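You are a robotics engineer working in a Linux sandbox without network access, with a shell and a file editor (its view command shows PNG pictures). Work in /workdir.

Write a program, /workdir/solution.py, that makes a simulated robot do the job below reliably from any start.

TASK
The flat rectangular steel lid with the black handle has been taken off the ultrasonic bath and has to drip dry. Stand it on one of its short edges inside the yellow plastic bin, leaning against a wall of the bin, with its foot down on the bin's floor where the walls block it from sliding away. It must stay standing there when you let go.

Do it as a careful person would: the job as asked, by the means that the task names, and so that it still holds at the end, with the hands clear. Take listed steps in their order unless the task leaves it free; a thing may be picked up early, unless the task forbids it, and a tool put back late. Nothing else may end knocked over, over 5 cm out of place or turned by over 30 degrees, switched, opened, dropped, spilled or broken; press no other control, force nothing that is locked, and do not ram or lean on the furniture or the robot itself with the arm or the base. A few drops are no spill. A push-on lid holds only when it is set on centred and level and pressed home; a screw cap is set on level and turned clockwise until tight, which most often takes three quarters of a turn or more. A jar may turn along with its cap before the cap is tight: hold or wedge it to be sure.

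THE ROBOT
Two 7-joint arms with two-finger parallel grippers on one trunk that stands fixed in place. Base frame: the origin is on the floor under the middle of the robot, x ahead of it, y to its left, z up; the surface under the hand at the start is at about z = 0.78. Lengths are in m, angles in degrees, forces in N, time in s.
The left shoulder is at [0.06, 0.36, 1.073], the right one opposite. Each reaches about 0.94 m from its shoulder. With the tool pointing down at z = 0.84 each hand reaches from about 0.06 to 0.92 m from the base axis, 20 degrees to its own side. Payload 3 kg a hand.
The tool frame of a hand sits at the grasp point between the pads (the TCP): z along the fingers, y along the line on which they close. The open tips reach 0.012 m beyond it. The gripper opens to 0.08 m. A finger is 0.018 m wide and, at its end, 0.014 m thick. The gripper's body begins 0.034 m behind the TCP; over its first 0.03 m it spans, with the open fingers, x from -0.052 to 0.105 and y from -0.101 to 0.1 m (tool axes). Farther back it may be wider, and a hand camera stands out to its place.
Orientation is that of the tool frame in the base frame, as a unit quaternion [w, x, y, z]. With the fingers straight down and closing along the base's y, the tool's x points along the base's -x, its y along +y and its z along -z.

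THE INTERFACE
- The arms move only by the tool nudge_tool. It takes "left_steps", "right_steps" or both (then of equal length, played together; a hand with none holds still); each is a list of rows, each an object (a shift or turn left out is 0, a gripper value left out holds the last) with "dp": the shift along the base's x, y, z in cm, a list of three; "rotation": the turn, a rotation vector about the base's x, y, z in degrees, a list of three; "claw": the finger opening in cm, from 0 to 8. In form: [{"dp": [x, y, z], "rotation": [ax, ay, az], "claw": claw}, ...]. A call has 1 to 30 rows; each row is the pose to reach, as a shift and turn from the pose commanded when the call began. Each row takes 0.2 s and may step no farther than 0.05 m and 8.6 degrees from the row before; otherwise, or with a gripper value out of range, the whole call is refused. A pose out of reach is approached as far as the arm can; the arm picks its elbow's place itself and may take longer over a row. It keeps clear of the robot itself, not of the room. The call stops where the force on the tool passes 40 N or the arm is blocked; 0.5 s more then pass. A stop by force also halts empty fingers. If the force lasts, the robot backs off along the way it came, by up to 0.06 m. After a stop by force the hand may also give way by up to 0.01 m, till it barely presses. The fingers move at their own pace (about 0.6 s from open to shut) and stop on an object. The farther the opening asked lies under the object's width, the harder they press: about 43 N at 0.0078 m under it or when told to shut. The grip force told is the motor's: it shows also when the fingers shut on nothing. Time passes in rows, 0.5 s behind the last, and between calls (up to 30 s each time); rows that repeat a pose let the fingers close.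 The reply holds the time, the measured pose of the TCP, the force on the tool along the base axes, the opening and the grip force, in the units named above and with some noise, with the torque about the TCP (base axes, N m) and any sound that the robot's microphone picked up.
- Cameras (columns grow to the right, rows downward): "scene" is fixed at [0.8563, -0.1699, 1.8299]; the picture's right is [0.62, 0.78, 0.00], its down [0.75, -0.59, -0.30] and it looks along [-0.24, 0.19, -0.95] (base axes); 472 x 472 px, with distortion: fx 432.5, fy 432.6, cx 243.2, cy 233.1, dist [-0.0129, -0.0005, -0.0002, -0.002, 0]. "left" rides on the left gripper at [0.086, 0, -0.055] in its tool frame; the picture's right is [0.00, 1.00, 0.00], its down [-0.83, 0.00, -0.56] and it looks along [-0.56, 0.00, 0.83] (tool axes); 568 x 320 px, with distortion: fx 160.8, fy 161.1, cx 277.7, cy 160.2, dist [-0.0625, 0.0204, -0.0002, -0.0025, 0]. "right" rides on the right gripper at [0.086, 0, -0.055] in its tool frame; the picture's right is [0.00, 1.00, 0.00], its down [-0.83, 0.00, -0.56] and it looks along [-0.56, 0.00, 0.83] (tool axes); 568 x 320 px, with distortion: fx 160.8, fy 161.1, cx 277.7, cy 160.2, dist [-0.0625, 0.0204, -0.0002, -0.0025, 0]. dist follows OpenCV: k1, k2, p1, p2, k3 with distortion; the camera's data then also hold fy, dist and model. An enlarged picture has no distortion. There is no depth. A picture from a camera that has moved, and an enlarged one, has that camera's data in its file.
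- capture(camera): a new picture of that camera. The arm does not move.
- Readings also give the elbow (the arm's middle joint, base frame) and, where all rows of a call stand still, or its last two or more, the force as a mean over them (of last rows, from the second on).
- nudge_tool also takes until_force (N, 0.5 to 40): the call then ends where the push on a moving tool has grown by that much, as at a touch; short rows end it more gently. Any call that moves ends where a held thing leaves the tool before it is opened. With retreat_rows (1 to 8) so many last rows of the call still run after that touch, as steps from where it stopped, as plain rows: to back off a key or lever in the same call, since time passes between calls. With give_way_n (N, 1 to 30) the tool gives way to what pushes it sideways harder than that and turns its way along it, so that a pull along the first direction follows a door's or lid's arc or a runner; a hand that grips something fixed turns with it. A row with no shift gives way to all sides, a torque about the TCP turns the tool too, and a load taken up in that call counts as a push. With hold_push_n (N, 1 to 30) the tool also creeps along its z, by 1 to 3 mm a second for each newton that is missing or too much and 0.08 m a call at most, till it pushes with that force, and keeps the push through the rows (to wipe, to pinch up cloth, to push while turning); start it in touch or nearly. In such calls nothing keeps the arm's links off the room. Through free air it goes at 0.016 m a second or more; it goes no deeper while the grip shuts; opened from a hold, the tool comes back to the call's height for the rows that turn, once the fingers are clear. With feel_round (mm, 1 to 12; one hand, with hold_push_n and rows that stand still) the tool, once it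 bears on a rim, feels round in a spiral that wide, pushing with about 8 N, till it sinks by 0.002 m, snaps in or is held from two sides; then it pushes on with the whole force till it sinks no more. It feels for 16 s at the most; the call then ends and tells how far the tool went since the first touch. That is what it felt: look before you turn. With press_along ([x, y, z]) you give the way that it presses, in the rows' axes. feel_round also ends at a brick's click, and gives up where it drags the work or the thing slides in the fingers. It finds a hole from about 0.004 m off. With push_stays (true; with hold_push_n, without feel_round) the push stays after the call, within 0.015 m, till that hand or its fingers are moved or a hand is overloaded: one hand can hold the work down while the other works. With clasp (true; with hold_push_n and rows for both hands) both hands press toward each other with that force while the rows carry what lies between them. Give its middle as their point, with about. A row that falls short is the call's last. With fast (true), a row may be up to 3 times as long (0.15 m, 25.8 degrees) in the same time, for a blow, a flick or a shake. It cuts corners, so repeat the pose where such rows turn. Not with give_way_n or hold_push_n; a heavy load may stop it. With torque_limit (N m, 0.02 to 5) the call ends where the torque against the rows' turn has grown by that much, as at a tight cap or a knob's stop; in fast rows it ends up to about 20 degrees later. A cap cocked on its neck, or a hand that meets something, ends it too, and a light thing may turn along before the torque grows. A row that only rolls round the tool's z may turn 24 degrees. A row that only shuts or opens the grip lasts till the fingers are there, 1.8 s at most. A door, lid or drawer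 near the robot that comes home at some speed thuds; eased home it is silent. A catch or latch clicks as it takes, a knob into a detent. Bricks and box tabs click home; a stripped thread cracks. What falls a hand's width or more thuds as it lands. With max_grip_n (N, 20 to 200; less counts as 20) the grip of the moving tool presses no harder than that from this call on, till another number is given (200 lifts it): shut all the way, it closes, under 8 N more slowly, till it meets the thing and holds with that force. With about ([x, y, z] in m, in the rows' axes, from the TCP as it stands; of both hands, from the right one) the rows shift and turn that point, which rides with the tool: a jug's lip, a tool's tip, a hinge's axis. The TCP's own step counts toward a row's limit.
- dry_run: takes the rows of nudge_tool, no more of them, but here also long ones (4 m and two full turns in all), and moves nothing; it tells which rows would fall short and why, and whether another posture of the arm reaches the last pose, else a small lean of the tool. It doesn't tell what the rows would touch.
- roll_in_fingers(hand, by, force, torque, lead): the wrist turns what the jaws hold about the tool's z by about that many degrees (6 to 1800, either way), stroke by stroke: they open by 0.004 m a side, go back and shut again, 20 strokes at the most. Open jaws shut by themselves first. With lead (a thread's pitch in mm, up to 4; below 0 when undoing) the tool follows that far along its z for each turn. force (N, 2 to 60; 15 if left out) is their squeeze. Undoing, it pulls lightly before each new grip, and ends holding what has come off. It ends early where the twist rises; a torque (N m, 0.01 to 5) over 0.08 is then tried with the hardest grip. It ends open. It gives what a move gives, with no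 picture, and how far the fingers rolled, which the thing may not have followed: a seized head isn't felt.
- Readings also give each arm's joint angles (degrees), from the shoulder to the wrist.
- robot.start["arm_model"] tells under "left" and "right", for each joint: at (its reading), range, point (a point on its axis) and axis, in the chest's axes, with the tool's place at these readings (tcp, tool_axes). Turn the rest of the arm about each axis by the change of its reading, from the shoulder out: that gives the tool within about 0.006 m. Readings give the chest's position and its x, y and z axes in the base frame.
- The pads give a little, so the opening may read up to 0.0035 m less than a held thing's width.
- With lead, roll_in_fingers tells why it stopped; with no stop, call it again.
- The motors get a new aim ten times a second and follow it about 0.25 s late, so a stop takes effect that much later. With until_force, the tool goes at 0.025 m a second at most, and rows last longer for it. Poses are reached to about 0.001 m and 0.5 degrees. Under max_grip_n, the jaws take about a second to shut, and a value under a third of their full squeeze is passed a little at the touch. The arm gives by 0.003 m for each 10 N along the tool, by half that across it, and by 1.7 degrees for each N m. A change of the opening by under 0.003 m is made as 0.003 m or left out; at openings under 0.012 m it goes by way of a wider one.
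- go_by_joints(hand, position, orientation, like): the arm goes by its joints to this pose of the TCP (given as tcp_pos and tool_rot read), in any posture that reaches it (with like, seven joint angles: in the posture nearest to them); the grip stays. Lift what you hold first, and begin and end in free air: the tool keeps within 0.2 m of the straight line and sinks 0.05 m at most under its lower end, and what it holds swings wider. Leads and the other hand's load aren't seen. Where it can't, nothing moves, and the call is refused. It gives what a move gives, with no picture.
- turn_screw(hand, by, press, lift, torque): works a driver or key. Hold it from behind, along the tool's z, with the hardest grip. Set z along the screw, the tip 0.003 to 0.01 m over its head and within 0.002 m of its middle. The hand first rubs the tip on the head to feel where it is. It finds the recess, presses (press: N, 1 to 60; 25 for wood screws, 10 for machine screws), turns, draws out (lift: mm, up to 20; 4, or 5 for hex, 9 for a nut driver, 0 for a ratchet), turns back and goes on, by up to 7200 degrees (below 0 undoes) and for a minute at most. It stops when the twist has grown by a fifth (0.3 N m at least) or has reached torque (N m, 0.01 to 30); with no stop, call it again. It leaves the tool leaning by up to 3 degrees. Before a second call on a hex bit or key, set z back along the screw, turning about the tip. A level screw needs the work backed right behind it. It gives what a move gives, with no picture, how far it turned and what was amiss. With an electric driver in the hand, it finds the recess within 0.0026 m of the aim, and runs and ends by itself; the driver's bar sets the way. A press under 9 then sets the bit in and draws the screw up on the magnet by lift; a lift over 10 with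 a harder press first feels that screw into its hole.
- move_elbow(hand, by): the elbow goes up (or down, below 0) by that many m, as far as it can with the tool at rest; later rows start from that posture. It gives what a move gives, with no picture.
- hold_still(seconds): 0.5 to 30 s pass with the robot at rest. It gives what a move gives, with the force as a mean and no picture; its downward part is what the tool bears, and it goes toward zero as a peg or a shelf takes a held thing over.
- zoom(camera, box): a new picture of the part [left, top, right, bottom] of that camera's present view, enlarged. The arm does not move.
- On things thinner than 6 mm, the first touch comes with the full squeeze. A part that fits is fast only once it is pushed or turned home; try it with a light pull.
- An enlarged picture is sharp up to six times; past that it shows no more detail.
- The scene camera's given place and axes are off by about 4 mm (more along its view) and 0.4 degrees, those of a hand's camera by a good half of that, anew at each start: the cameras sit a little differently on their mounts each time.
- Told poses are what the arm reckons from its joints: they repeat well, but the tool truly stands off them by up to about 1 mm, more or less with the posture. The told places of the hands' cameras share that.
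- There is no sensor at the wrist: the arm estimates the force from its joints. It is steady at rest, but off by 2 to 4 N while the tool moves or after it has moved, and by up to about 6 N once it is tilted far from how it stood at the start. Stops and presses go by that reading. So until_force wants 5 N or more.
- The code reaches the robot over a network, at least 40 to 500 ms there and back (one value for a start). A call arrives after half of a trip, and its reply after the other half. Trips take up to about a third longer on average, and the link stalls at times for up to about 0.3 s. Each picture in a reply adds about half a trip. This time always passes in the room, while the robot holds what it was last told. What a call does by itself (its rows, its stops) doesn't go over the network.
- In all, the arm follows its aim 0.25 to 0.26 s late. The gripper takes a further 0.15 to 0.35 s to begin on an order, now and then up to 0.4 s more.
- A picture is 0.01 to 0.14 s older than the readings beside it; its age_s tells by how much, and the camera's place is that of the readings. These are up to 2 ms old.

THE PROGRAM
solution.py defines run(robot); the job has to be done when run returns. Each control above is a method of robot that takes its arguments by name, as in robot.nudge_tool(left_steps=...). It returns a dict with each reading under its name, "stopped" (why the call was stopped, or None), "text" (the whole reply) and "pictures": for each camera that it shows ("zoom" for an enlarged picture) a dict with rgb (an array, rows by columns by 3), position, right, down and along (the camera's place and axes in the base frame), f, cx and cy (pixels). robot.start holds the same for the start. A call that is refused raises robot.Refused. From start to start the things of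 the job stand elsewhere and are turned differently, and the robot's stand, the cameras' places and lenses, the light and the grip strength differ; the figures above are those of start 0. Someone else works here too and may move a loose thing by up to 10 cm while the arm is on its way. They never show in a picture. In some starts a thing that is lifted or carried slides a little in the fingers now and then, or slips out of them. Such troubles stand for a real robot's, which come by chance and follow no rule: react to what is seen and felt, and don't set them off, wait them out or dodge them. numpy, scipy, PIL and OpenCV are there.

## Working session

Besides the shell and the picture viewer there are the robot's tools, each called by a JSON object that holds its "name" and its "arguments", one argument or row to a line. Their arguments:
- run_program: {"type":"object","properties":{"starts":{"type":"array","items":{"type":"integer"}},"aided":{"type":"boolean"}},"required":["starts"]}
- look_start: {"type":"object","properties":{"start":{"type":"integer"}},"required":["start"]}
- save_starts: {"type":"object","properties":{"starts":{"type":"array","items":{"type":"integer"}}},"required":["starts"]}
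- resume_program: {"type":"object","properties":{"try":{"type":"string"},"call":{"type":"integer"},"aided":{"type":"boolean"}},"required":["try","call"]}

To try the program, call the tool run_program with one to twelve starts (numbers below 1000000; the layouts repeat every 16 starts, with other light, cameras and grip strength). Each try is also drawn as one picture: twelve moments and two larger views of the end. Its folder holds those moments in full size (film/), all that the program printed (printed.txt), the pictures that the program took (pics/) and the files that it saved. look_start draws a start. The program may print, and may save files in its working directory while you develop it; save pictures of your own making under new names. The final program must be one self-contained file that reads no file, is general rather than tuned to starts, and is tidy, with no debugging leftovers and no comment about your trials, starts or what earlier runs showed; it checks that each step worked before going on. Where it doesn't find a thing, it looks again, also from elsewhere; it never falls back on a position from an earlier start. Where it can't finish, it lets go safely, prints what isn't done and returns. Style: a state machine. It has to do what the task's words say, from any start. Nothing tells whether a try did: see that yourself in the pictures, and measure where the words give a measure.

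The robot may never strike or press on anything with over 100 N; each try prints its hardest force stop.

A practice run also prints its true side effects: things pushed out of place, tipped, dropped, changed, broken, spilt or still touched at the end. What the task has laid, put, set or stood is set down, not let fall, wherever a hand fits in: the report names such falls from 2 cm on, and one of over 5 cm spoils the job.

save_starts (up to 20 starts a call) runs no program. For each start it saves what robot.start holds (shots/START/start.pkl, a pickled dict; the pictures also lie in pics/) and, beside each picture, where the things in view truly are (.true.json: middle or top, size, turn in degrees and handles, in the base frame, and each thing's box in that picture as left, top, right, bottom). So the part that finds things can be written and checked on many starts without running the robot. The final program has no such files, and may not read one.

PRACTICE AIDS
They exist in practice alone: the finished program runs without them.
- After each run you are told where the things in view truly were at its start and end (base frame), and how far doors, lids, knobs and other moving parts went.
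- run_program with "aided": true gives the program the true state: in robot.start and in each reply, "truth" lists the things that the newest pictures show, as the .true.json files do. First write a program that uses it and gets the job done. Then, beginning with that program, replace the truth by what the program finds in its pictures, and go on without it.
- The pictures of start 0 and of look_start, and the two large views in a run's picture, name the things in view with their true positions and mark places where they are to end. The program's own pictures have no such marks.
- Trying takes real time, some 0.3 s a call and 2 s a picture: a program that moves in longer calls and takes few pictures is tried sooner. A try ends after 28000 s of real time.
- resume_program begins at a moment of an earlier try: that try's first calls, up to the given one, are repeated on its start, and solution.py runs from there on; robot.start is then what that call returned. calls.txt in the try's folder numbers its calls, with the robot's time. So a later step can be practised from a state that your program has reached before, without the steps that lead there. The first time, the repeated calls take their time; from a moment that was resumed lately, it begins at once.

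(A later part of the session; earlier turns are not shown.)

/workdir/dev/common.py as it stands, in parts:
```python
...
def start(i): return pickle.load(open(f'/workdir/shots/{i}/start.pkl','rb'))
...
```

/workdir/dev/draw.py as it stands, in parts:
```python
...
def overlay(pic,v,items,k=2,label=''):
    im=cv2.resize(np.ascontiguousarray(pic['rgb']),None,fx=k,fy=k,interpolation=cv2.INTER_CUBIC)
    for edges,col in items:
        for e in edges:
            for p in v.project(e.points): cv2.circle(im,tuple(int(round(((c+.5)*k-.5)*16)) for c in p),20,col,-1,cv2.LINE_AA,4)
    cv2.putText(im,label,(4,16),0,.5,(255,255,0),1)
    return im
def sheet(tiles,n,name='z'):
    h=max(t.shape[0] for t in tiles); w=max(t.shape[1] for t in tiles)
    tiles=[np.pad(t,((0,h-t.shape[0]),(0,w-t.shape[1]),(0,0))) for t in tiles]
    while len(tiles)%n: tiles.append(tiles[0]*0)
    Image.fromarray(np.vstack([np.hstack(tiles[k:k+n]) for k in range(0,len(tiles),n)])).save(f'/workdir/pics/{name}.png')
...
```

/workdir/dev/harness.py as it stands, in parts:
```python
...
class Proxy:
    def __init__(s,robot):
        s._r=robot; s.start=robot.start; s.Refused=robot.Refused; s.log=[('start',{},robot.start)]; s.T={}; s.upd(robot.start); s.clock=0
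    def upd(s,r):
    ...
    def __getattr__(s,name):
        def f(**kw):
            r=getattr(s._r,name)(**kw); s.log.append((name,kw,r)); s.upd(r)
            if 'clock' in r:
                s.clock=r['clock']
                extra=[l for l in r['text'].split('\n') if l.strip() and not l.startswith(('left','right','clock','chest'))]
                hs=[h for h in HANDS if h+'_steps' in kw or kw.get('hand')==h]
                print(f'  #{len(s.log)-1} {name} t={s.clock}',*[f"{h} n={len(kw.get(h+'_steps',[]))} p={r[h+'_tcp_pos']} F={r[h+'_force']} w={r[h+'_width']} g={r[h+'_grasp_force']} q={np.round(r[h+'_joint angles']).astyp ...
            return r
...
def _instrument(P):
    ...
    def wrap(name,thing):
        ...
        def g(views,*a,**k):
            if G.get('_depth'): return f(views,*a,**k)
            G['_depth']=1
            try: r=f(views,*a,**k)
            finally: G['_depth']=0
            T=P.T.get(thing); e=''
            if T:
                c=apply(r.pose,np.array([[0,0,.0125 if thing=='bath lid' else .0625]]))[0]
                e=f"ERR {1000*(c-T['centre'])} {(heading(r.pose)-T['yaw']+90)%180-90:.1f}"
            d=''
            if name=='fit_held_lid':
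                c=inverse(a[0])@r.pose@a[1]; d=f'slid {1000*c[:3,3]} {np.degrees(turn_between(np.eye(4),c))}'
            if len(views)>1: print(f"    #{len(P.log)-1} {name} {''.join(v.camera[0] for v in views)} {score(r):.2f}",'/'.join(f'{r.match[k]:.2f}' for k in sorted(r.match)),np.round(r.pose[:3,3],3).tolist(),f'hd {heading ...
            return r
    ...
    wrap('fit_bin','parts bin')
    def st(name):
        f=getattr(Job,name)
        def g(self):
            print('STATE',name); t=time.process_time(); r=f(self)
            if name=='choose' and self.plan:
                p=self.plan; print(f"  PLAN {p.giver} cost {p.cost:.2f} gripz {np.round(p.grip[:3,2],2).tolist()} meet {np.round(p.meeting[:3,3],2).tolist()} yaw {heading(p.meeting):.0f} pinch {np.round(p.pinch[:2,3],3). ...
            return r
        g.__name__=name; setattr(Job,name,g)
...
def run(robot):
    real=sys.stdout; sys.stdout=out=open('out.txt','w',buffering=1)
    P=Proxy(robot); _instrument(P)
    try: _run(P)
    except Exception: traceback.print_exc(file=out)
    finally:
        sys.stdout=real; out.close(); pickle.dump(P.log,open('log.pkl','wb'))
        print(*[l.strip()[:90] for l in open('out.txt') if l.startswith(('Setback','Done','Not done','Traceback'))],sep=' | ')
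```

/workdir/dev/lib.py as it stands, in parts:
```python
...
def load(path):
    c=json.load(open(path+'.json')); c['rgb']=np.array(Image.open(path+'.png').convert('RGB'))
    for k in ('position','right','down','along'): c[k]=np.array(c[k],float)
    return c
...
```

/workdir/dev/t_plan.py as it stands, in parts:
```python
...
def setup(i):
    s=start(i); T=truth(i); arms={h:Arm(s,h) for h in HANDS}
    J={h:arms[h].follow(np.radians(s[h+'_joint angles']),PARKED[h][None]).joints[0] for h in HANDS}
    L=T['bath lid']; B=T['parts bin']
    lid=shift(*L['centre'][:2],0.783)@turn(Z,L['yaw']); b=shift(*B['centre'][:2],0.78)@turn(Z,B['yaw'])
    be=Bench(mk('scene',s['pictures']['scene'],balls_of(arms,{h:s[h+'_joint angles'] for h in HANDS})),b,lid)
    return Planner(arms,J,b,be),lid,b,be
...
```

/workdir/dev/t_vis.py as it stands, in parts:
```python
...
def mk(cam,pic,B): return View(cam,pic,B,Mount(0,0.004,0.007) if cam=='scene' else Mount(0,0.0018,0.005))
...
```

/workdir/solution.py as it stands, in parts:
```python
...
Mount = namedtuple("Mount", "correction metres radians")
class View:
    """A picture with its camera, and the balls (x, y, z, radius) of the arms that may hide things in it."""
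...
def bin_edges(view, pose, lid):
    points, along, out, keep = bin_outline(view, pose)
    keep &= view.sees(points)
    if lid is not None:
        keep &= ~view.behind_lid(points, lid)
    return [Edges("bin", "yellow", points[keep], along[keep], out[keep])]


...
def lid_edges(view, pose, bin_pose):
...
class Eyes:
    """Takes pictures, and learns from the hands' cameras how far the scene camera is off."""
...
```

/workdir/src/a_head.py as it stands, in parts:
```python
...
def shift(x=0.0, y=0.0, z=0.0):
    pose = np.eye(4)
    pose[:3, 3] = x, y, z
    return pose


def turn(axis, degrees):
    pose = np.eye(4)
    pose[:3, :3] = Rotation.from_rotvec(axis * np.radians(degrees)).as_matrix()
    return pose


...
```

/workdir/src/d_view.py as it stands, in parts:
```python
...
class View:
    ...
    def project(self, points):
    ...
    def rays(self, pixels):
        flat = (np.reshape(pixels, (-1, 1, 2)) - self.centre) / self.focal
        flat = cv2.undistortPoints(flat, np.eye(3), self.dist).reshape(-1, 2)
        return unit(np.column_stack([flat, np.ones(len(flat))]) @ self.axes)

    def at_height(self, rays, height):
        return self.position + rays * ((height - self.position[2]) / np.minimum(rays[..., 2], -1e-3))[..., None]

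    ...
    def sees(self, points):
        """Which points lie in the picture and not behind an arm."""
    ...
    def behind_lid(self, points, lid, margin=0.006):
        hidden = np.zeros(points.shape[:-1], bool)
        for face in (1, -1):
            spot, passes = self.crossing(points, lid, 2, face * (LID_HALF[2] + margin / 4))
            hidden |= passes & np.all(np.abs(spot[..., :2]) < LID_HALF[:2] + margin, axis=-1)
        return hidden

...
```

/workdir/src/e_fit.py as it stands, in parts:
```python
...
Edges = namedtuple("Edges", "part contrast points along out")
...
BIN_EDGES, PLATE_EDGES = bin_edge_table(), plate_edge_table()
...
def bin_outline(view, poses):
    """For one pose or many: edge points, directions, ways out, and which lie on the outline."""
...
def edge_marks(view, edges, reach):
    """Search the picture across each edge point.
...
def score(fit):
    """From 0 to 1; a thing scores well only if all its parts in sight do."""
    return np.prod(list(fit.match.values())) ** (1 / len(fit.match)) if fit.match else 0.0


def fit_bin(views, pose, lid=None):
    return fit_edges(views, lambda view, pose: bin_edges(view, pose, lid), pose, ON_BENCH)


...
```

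View /workdir/pics/z.png

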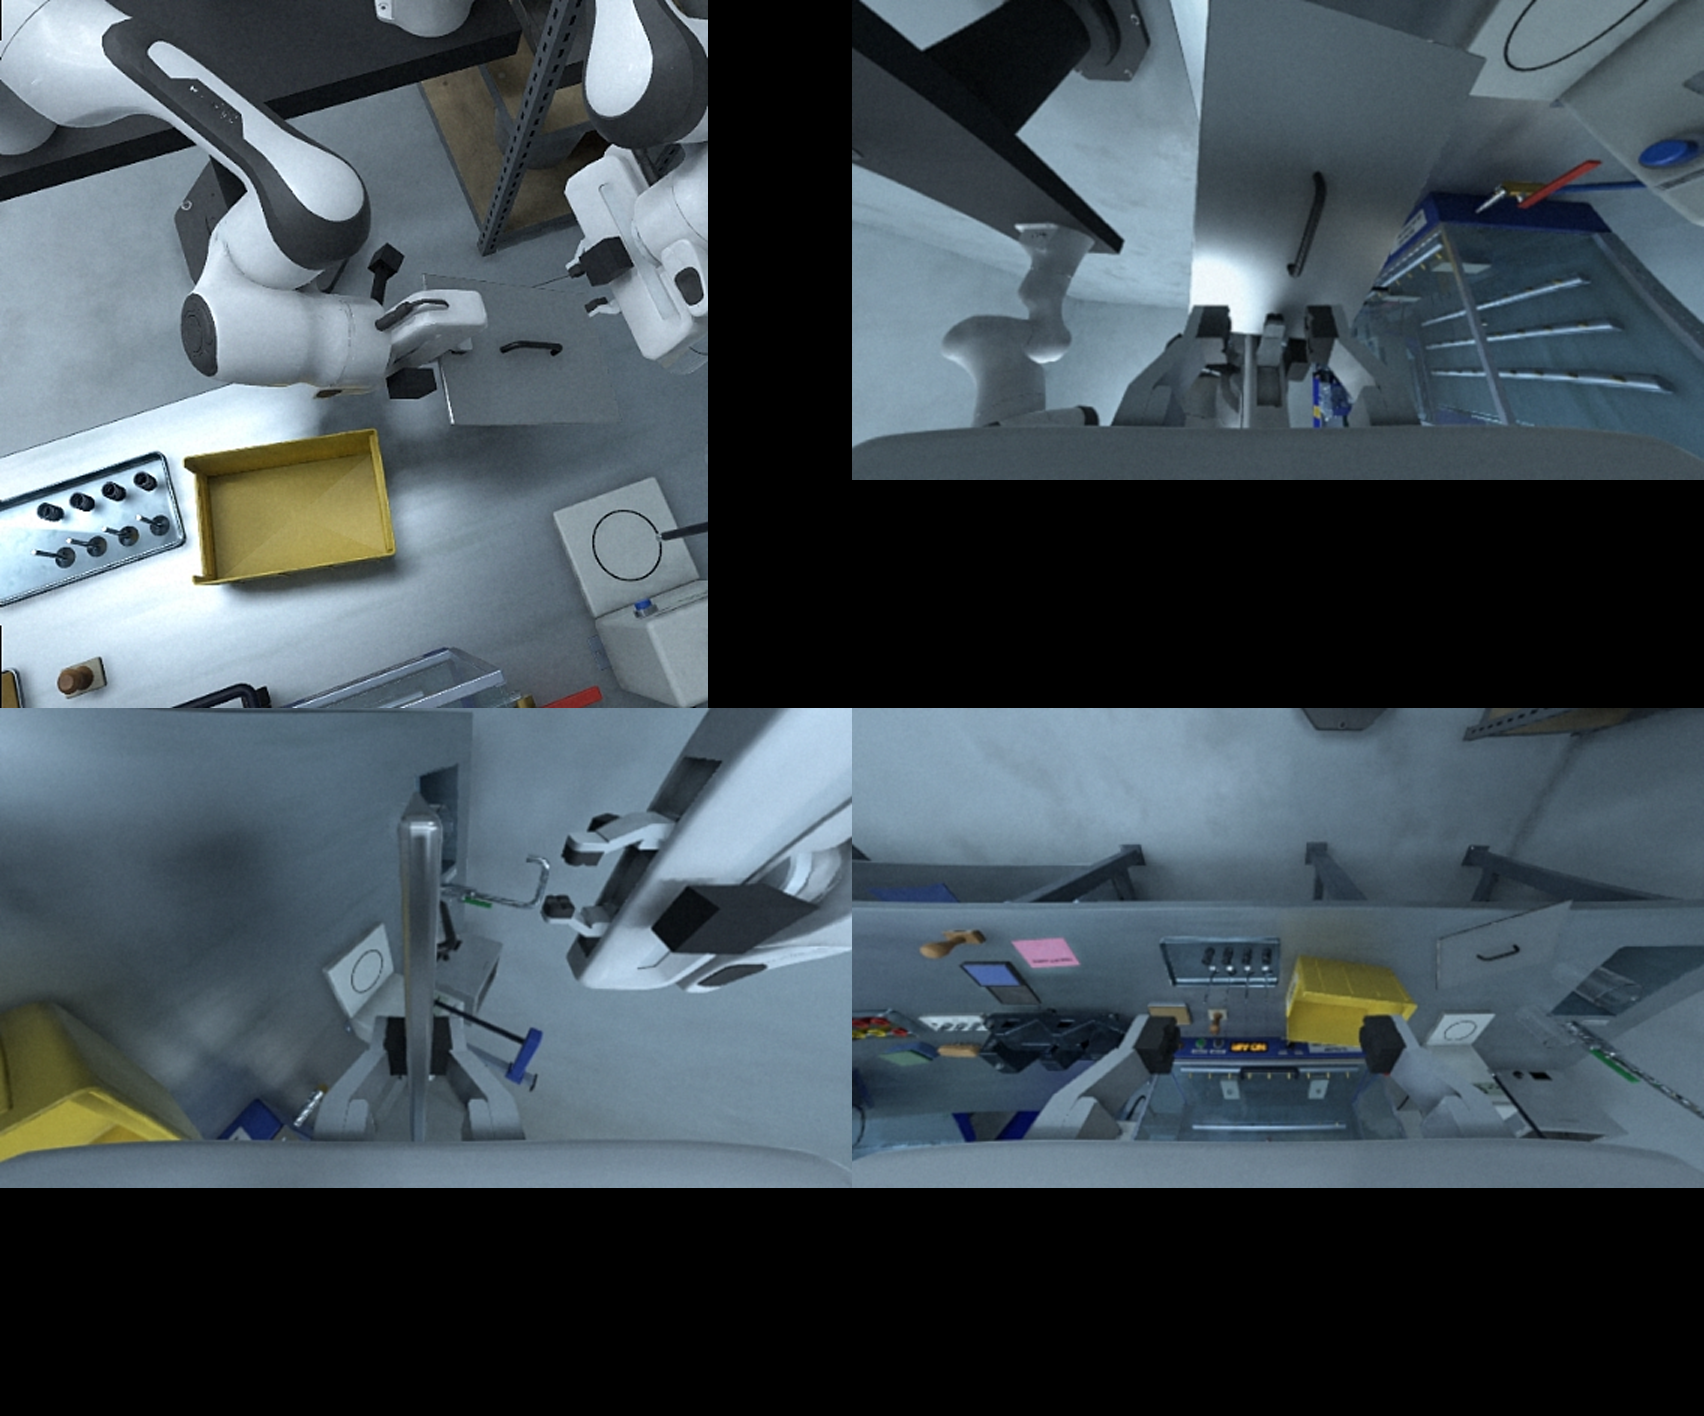

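```bash
cd /workdir && python3 - <<'E'
import pickle,sys; sys.path.insert(0,'dev')
from draw import *
np.set_printoptions(precision=3)
L=pickle.load(open('runs/011_start24/log.pkl','rb'))
v=mk('scene',L[60][2]['pictures']['scene'],np.zeros((0,4)))
f=v.at_height(v.rays(np.array([487/1.5,252/1.5])),0.0)[0]; print('foot',f)
for z in (0.3,0.6,0.9,1.2,1.3,1.4): print(z,v.project(np.array([f[0],f[1],z]))*1.5)
t=[]
for i in (0,2,5,6,9,10,12,13):
    s=start(i); p=s['pictures']['scene']; v=mk('scene',p,np.zeros((0,4))); im=p['rgb'].copy()
    for z in np.arange(0,1.5,.1):
        u=v.project(np.array([f[0],f[1],z])); cv2.circle(im,tuple(map(int,u)),2,(255,0,0),-1)
    cv2.putText(im,str(i),(4,16),0,.5,(255,255,0),1); t.append(im)
sheet(t,4)
E
```

```text
foot [0.24  0.515 0.   ]
0.3 [507.29  193.412]
0.6 [535.593 111.579]
0.9 [577.677 -10.484]
1.2 [ 646.571 -211.369]
1.3 [ 680.299 -310.237]
1.4 [ 722.812 -435.402]
```

View /workdir/pics/z.png

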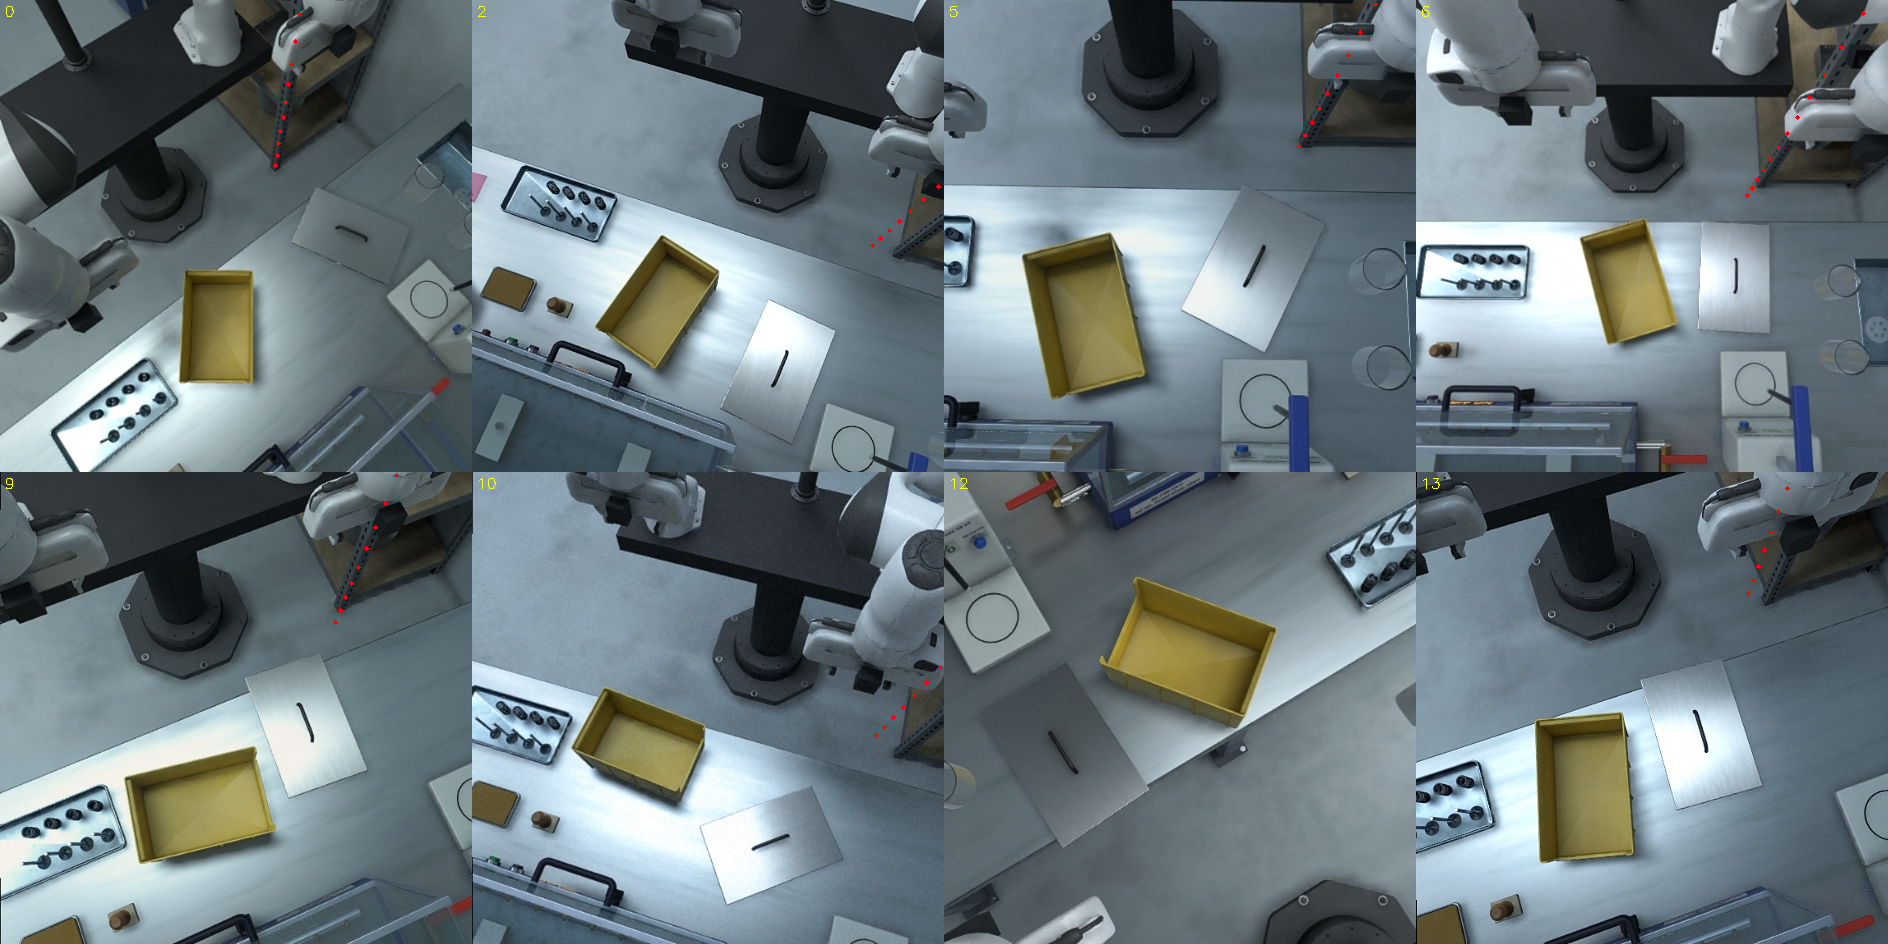

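```bash
cd /workdir && for n in 25 27 28 29; do echo == $n; grep -B3 "^Setback in \(lower\|hand_over\|choose\)" runs/011_start$n/out.txt | grep -v "^--" | cut -c1-200 | head -9; done; echo; grep -h "fit_held" runs/011_start{26,27,30,31}/out.txt | cut -c1-170 | head -30
```

```text
== 25
  #54 nudge_tool t=80.9 right n=11 p=[0.6015, -0.2011, 1.0774] F=[1.1, -0.4, -3.3] w=0.0057 g=40.9 q=[19, -5, 3, 131, 130, 6, -22] 
STATE lower
    #57 fit_held_lid slr 0.61 0.70/0.42/0.76 [0.701, -0.151, 1.013] hd 171 sl 36.3 slid [ 0.6  0.5 -1.2] [-1.6  0.2  0.1] ERR [ 3.3 -1.8  3.5] -0.1
Setback in lower: the lid is not seen in the fingers
    #67 fit_bin slr 0.65 0.65 [0.754, -0.161, 0.78] hd 170 sl -0.0  ERR [-1.4  0.7  0.5] 0.2
  #68 nudge_tool t=96.1 right n=2 p=[0.6001, -0.2009, 1.0751] F=[1.3, -0.9, -3.1] w=0.0057 g=41.2 q=[17, -5, 4, 132, 130, 6, -21] 
    #71 fit_held_lid slr 0.60 0.67/0.43/0.76 [0.696, -0.152, 1.009] hd 170 sl 38.2 slid [ 0.2  0.4 -0.2] [-0.1  0.3 -0.1] ERR [-0.2 -1.9  0.5] -0.9
Setback in lower: the lid is not seen in the fingers
  #78 nudge_tool t=108.3 right n=11 p=[0.6033, -0.2009, 1.0755] F=[2.1, 0.2, -4.7] w=0.0057 g=41.2 q=[16, -5, 5, 132, 126, 8, -17] 
== 27
STATE lower
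    #85 fit_held_lid slr 0.72 0.63/0.69/0.85 [0.89, -0.08, 1.006] hd -131 sl 38.3 slid [-3.4 -0.5  2.9] [ 0.5  0.2 -0.3] ERR [ 1.7 -1.1 -2.8] 0.1
    #85 fit_bin slr 0.62 0.62 [0.925, -0.036, 0.78] hd 48 sl -0.0  ERR [ 1.4 -3.3  0.5] 0.1
Setback in lower: the bin is no longer where it stood
== 28
STATE hand_over
  #37 nudge_tool t=47.9 right n=2 p=[0.5, -0.2798, 1.17] F=[-1.6, -1.6, -0.8] w=0.0551 g=0.1 q=[13, -20, -2, 126, -1, 75, 11] 
    #40 fit_held_lid slr 0.57 0.45/0.61/0.66 [0.695, 0.28, 0.987] hd -178 sl 26.7 slid [1.2 0.2 6.3] [ 0.4 -3.2 -2.2] ERR [-2.7  0.4 -1.7] 2.2
Setback in hand_over: the lid is not seen in the fingers
STATE hand_over
  #44 nudge_tool t=53.1 right n=2 p=[0.5, -0.2799, 1.17] F=[-1.6, -1.6, -0.6] w=0.0551 g=0.0 q=[13, -20, -2, 126, -1, 75, 11] 
    #47 fit_held_lid slr 0.56 0.50/0.53/0.69 [0.694, 0.28, 0.986] hd -179 sl 26.2 slid [0.3 0.6 7.1] [-0.2 -3.7 -0.8] ERR [-2.   0.9 -3.2] 0.8
Setback in hand_over: the lid is not seen in the fingers
STATE hand_over
== 29
STATE lower
    #80 fit_held_lid slr 0.80 0.80/0.75/0.85 [0.818, -0.225, 1.007] hd -103 sl 38.8 slid [-0.   0.1  1.6] [ 0.7  0.1 -0.9] ERR [-0.1 -0.6 -1.7] -0.5
    #80 fit_bin slr 0.59 0.59 [0.835, -0.169, 0.78] hd 76 sl 0.0  ERR [ 2.4 -1.1  0.5] 0.2
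Setback in lower: the bin is no longer where it stood
  #91 nudge_tool t=121.9 right n=2 p=[0.8633, -0.3276, 1.0785] F=[1.1, -0.2, -1.3] w=0.0059 g=27.9 q=[-12, 51, 7, 52, 48, 77, -4] 
    #94 fit_held_lid slr 0.79 0.81/0.74/0.81 [0.821, -0.226, 1.009] hd -104 sl 38.4 slid [-0.  -0.1  0.1] [-0.2  0.  -0.4] ERR [ 0.6  0.1 -1.7] -0.7
    #94 fit_bin slr 0.60 0.60 [0.835, -0.169, 0.78] hd 76 sl 0.0  ERR [ 2.4 -1.   0.5] 0.2
Setback in lower: the bin is no longer where it stood
STATE lower

    #25 fit_held_lid slr 0.79 0.81/0.70/0.88 [0.755, 0.121, 0.982] hd -102 sl 39.8 slid [12.8  0.8  3.6] [ -1.8 -10.    0.6] ERR [ 0.8 -4.1 -2.1] -0.1
    #29 fit_held_lid slr 0.77 0.81/0.61/0.93 [0.755, 0.122, 0.982] hd -102 sl 40.5 slid [ 1.   0.1 -0.7] [-0.2 -0.7 -0. ] ERR [ 1.2 -3.2 -2.2] -0.2
    #43 fit_held_lid slr 0.68 0.72/0.55/0.81 [0.718, -0.164, 1.011] hd 175 sl 38.0 slid [ 0.7  1.1 -0.9] [ 0.2 -0.1  0.4] ERR [ 0.2 -1.   1.8] -0.0
    #47 fit_held_lid slr 0.71 0.77/0.57/0.81 [0.715, -0.164, 1.009] hd 175 sl 38.0 slid [-1.4  0.2 -0.4] [-0.3  0.1  0.1] ERR [-0.1 -3.5  3.2] -0.5
    #51 fit_held_lid slr 0.72 0.72/0.60/0.87 [0.739, -0.162, 0.885] hd 175 sl 46.0 slid [ 0.9 -0.7  6.4] [-0.2 -0.  -2. ] ERR [ 1.6 -1.5 -3.3] -0.1
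    #55 fit_held_lid slr 0.80 0.80/0.76/0.83 [0.746, -0.164, 0.874] hd 174 sl 44.3 slid [ 1.2 -0.2 -0.4] [ 1.  -0.3  0.8] ERR [ 1.7 -1.7 -4.8] -0.2
    #68 fit_held_lid slr 0.74 0.76/0.65/0.81 [0.751, 0.117, 0.987] hd -99 sl 32.2 slid [ 1.9 -0.5  7. ] [ 0.1 -2.3 -0.2] ERR [-1.5 -2.1 -1.5] 0.5
    #72 fit_held_lid slr 0.75 0.77/0.63/0.88 [0.751, 0.118, 0.987] hd -100 sl 32.2 slid [ 0.6 -0.4 -0.8] [-0.1  0.   0.2] ERR [-1.7 -1.  -1. ] 0.3
    #85 fit_held_lid slr 0.72 0.63/0.69/0.85 [0.89, -0.08, 1.006] hd -131 sl 38.3 slid [-3.4 -0.5  2.9] [ 0.5  0.2 -0.3] ERR [ 1.7 -1.1 -2.8] 0.1
    #95 fit_held_lid slr 0.73 0.66/0.70/0.85 [0.883, -0.078, 1.008] hd -130 sl 37.9 slid [-0.3 -0.6  0.2] [ 0.   0.1 -0. ] ERR [ 1.4 -0.9 -2.9] -0.0
    #99 fit_held_lid slr 0.73 0.69/0.67/0.84 [0.884, -0.08, 1.009] hd -132 sl 38.1 slid [-0.4 -0.4  0. ] [-0.1 -0.1  0.1] ERR [ 1.6 -0.9 -2.5] 0.7
    #103 fit_held_lid slr 0.72 0.64/0.66/0.87 [0.899, -0.063, 0.89] hd -131 sl 46.4 slid [0.2 0.1 0.6] [-0.   0.   0.1] ERR [ 2.2 -1.4 -3.6] 0.7
    #107 fit_held_lid slr 0.69 0.55/0.70/0.86 [0.905, -0.056, 0.876] hd -132 sl 43.8 slid [ 0.3 -0.1 -0.4] [0.3 0.1 0.1] ERR [ 1.6 -1.8 -3.2] 0.3
    #25 fit_held_lid slr 0.75 0.71/0.74/0.80 [0.709, 0.199, 0.992] hd -139 sl 30.0 slid [0.2 1.  1. ] [ 0.5  0.  -0.1] ERR [ 0.5 -1.1 -1.4] 0.5
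    #29 fit_held_lid slr 0.75 0.79/0.65/0.81 [0.71, 0.199, 0.993] hd -140 sl 29.9 slid [ 0.5  1.  -1.3] [-0.  0.  0.] ERR [ 1.8 -1.2 -0.3] 0.5
    #42 fit_held_lid slr 0.79 0.72/0.76/0.90 [0.772, -0.039, 1.006] hd 141 sl 38.7 slid [-1.4  0.   4.5] [-0.9  0.4 -0.5] ERR [ 0.4 -2.4 -3.6] -0.6
    #46 fit_held_lid slr 0.78 0.71/0.74/0.91 [0.766, -0.038, 1.007] hd 143 sl 38.7 slid [ 2.8 -0.1  2. ] [-0.4 -0.1  0.3] ERR [-0.1 -4.9 -5.4] 0.6
    #50 fit_held_lid slr 0.81 0.74/0.77/0.91 [0.785, -0.047, 0.893] hd 143 sl 45.5 slid [-2.  -0.1 -2.2] [ 0.9 -0.   0.5] ERR [ 0.5 -3.1 -3.1] -0.2
    #54 fit_held_lid slr 0.82 0.72/0.84/0.91 [0.79, -0.052, 0.876] hd 143 sl 44.5 slid [ 1.  -0.3 -1.6] [-1.3 -0.1  0.1] ERR [-2.1 -1.4 -3.4] -0.1
    #45 fit_held_lid slr 0.81 0.79/0.79/0.87 [0.753, 0.197, 0.99] hd -100 sl 29.7 slid [ 0.1 -1.1  4.4] [-0.1 -0.4  0.1] ERR [ 0.8  1.4 -1.5] -0.2
    #49 fit_held_lid slr 0.78 0.78/0.71/0.86 [0.754, 0.197, 0.99] hd -100 sl 29.9 slid [-0.1 -1.4 -0.2] [-0.3  0.2  0.2] ERR [ 2.   1.4 -1.3] -0.4
    #62 fit_held_lid slr 0.77 0.76/0.70/0.87 [0.893, -0.074, 1.009] hd -82 sl 38.1 slid [-0.9  0.5  0.6] [0.7 0.3 0.5] ERR [ 2.7  1.4 -1.8] 0.2
    #66 fit_held_lid slr 0.79 0.78/0.70/0.88 [0.89, -0.076, 1.009] hd -81 sl 38.4 slid [ 0.   0.  -0.7] [-0.1  0.1  0. ] ERR [ 2.4  1.1 -1.7] 0.0
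    #70 fit_held_lid slr 0.76 0.70/0.74/0.85 [0.89, -0.052, 0.892] hd -82 sl 45.6 slid [-1.8 -0.2  0.7] [-0.7 -0.2 -0.5] ERR [ 3.6  1.5 -1.2] 0.4
    #74 fit_held_lid slr 0.80 0.77/0.77/0.87 [0.885, -0.045, 0.875] hd -82 sl 43.9 slid [ 2.1  0.2 -0. ] [ 0.5 -0.1 -0.1] ERR [ 2.7  1.6 -2. ] 0.4
```

```bash
cd /workdir && python3 - <<'E'
p='dev/harness.py'; s=open(p).read()
s=s.replace("            T=P.T.get(thing); e=''","""            T=P.T.get(thing); e=''
            if len(views)>1: P.cases.append(dict(name=name,n=len(P.log)-1,views=[(v.camera,v.index,v.balls,tuple(v.mount)) for v in views],args=a,pose=r.pose,T=dict(P.T)))""")
s=s.replace("s.T={}; s.upd","s.T={}; s.cases=[]; s.upd")
s=s.replace("    def st(name):","""    f0=Eyes.view
    def view(self,camera,picture):
        v=f0(self,camera,picture); v.index=len(P.log)-1; return v
    Eyes.view=view
    def st(name):""")
s=s.replace("pickle.dump(P.log,open('log.pkl','wb'))","pickle.dump(P.log,open('log.pkl','wb')); pickle.dump(P.cases,open('cases.pkl','wb'))")
s=s.replace("not l.startswith(('left','right','clock','chest'))","not l.startswith(('left','right','clock','chest','stop','hardest'))")
open(p,'w').write(s)
E
cat > dev/replay.py <<'E'
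# replay a logged run with its own program, but the present harness (to get cases.pkl)
import sys,pickle,os,shutil
d=os.path.abspath(sys.argv[1]); src=open(d+'/solution.py').read().split('# ======== dev harness')[0]+open('/workdir/dev/harness.py').read()
L=pickle.load(open(d+'/log.pkl','rb'))
class R:
    start=L[0][2]; i=0
    class Refused(Exception): pass
    def __getattr__(s,n):
        def f(**k):
            R.i+=1; assert L[R.i][0]==n,(R.i,n,L[R.i][0]); return L[R.i][2]
        return f
os.makedirs('/tmp/rp%d'%os.getpid()); os.chdir('/tmp/rp%d'%os.getpid()); exec(src); run(R()); shutil.copy('cases.pkl',d); os.chdir('/'); shutil.rmtree('/tmp/rp%d'%os.getpid())
E
time (ls -d runs/011_* | xargs -P2 -n1 python3 dev/replay.py | cut -c1-80); du -sh runs; df -h /workdir | tail -1
cat > dev/cases.py <<'E'
import sys; sys.path.insert(0,'/workdir/dev')
from draw import *
def cases(pattern,names=None):
    for d in sorted(glob.glob('/workdir/runs/'+pattern)):
        if not os.path.exists(d+'/cases.pkl'): continue
        L=pickle.load(open(d+'/log.pkl','rb'))
        for c in pickle.load(open(d+'/cases.pkl','rb')):
            if names and c['name'] not in names: continue
            c['run']=d.split('/')[-1]; c['pics']=[next(iter(L[i][2]['pictures'].values())) if i else L[0][2]['pictures'][cam] for cam,i,_,_ in c['views']]
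            c['zoom']=any(L[i][0]=='zoom' for _,i,_,_ in c['views'])
            c['V']=lambda c=c:[View(cam,p,b,Mount(*m)) for (cam,i,b,m),p in zip(c['views'],c['pics'])]
            yield c
def show(c,pose=None):
    t=[]
    for v,p in zip(c['V'](),c['pics']):
        P=c['pose'] if pose is None else pose
        E=bin_edges(v,P,c['args'][1] if len(c['args'])>1 else None) if c['name']=='fit_bin' else lid_edges(v,P,c['args'][-1])
        t.append(overlay(p,v,[(E,(255,0,0))],k=1.2,label=f"{c['run']} #{c['n']}"))
    return t
if __name__=='__main__':
    t=[]
    for a in sys.argv[1:]:
        r,n,name=a.split(':')
        c=[c for c in cases('*'+r) if c['n']==int(n) and name in c['name']][-1]; s=show(c); t+=s+[s[0]*0]*(3-len(s))
    sheet(t,3)
E
python3 dev/cases.py 25:57:held 28:40:held 29:80:bin
```

```text
Setback in grasp: the lid is no longer where it lay | Setback in lower: the lid 
Done: the lid stands in the bin.
Setback in lift: the left hand did not arrive: stopped in row 6 (left hand): the
Setback in grasp: the lid is no longer where it lay | Setback in lift: the left 
Setback in grasp: the lid is no longer where it lay | Setback in hand_over: the 
Done: the lid stands in the bin.
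Setback in grasp: the lid is no longer where it lay | Done: the lid stands in th
Setback in grasp: the lid is no longer where it lay | Setback in lift: the left 
770M	runs
/dev/vda        252G  2.2G   80G   3% /
real	1m10.370s
user	2m15.739s
sys	0m2.910s
```

View /workdir/pics/z.png

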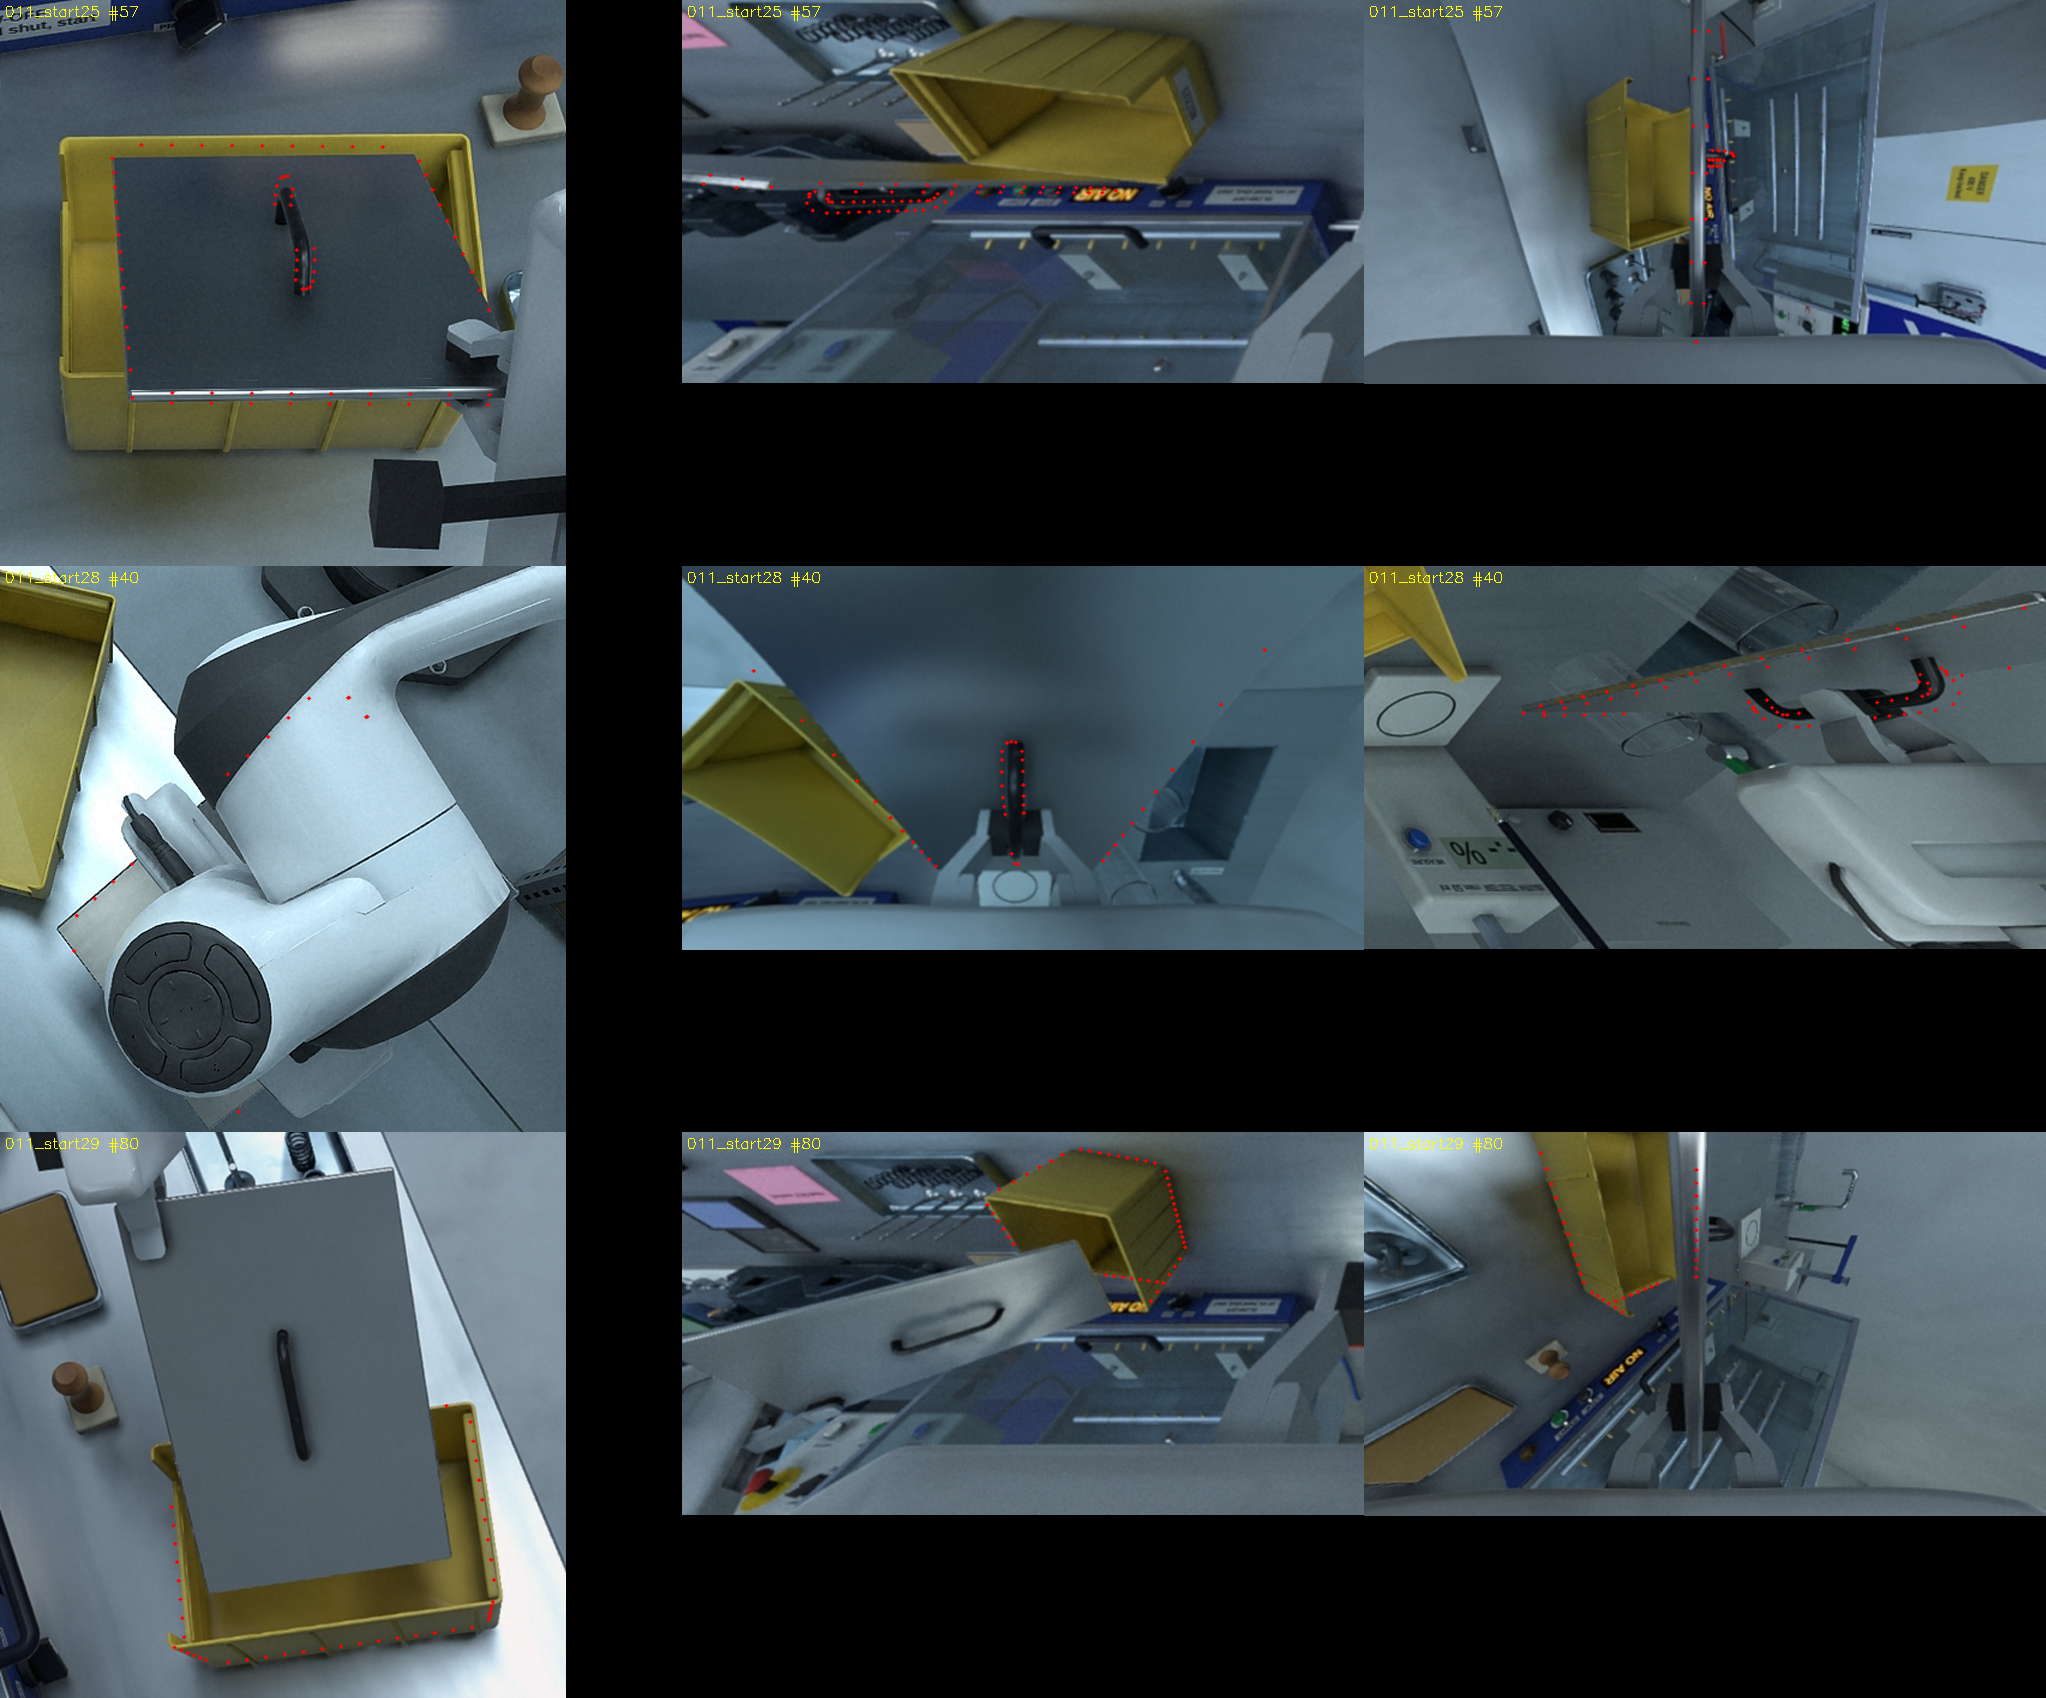

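```bash
cd /workdir && cat > dev/t_model.py <<'E'
import sys; sys.path.insert(0,'/workdir/dev')
from cases import *
P,A,F1,F2=BIN_EDGES
def name(i):
    p=P[i]; w=F1[i]
    wall='long' if abs(w[0])>.5 else ('back' if w[1]>0 else 'front')
    if abs(A[i][2])>.5: return 'vert_'+('back' if p[1]>0 else 'front')+('_hi' if p[2]>.06 else '_lo')
    return wall+('_top' if F2[i][2]>0 else '_base')
N=np.array([name(i) for i in range(len(P))]); R={}; seen={}; S=[]
for c in cases(sys.argv[1],['fit_bin']):
    if not c['zoom']: continue
    seen[c['run']]=seen.get(c['run'],0)+1
    if seen[c['run']]>6: continue
    V=c['V'](); lid=c['args'][1]; T=c['T']['parts bin']; f=fit_bin(V,shift(*T['centre'][:2],.78)@turn(Z,T['yaw']),lid); S.append([*err(f.pose,T),100*score(f)])
    for v in V:
        b=shift(*f.offsets[v.camera])@f.pose
        pts,al,out,keep=bin_outline(v,b); keep&=v.sees(pts)&~v.behind_lid(pts,lid)
        if keep.sum()<3: continue
        o,st,px=edge_marks(v,Edges('bin','yellow',pts[keep],al[keep],out[keep]),0.008)
        for n in set(N[keep]):
            m=(N[keep]==n)&(st[:,0]>.3)
            if m.sum()>1:
                lo=np.abs(out[keep][m]@b[:3,:3]).mean(0); lo[2]=out[keep][m][:,2].mean()
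                R.setdefault(str(n),[]).append([*lo,np.median(o[m,0])*1000,np.mean(st[m,0])])
for k in sorted(R):
    r=np.array(R[k]); x=np.linalg.solve(r[:,:3].T@r[:,:3]+.2*np.eye(3),r[:,:3].T@r[:,3])
    print(k,len(r),f'mean {r[:,3].mean():.1f} sd {r[:,3].std():.1f} strength {r[:,4].mean():.2f}  dxyz',x,'dir',r[:,:3].mean(0))
print(np.mean(S,0),np.std(S,0),np.min(S,0))
E
python3 dev/t_model.py '011_*'
```

```text
back_base 7 mean -0.4 sd 0.4 strength 0.78  dxyz [-0.   0.1  1. ] dir [ 0.   0.8 -0.6]
back_top 68 mean 0.3 sd 1.0 strength 0.94  dxyz [ 0.   0.8 -0.7] dir [0.  0.8 0.5]
front_base 25 mean -0.2 sd 0.5 strength 0.76  dxyz [ 0.  -0.5 -0.5] dir [ 0.   0.8 -0.5]
front_top 49 mean 1.0 sd 1.5 strength 0.91  dxyz [ 0.   1.8 -2. ] dir [0.  0.9 0.3]
long_base 72 mean -0.3 sd 1.4 strength 0.69  dxyz [-0.9  0.  -1.3] dir [ 0.9  0.  -0.4]
long_top 67 mean 0.2 sd 1.1 strength 0.93  dxyz [ 0.4 -0.  -0.2] dir [0.7 0.  0.6]
vert_back_hi 68 mean 1.8 sd 2.0 strength 0.91  dxyz [ 2.2  0.3 -0.1] dir [ 0.7  0.6 -0. ]
vert_back_lo 69 mean 2.3 sd 2.1 strength 0.89  dxyz [ 1.6  1.9 -0.1] dir [ 0.8  0.5 -0. ]
vert_front_hi 71 mean 1.3 sd 1.8 strength 0.92  dxyz [ 1.9 -0.1 -0.1] dir [ 0.7  0.6 -0. ]
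vert_front_lo 69 mean 1.6 sd 1.7 strength 0.89  dxyz [1.  1.4 0. ] dir [ 0.7  0.6 -0. ]
[ 0.3 -0.5 -0.1 67.8] [1.5 1.2 0.4 4.6] [-1.9 -2.6 -0.7 59. ]
```

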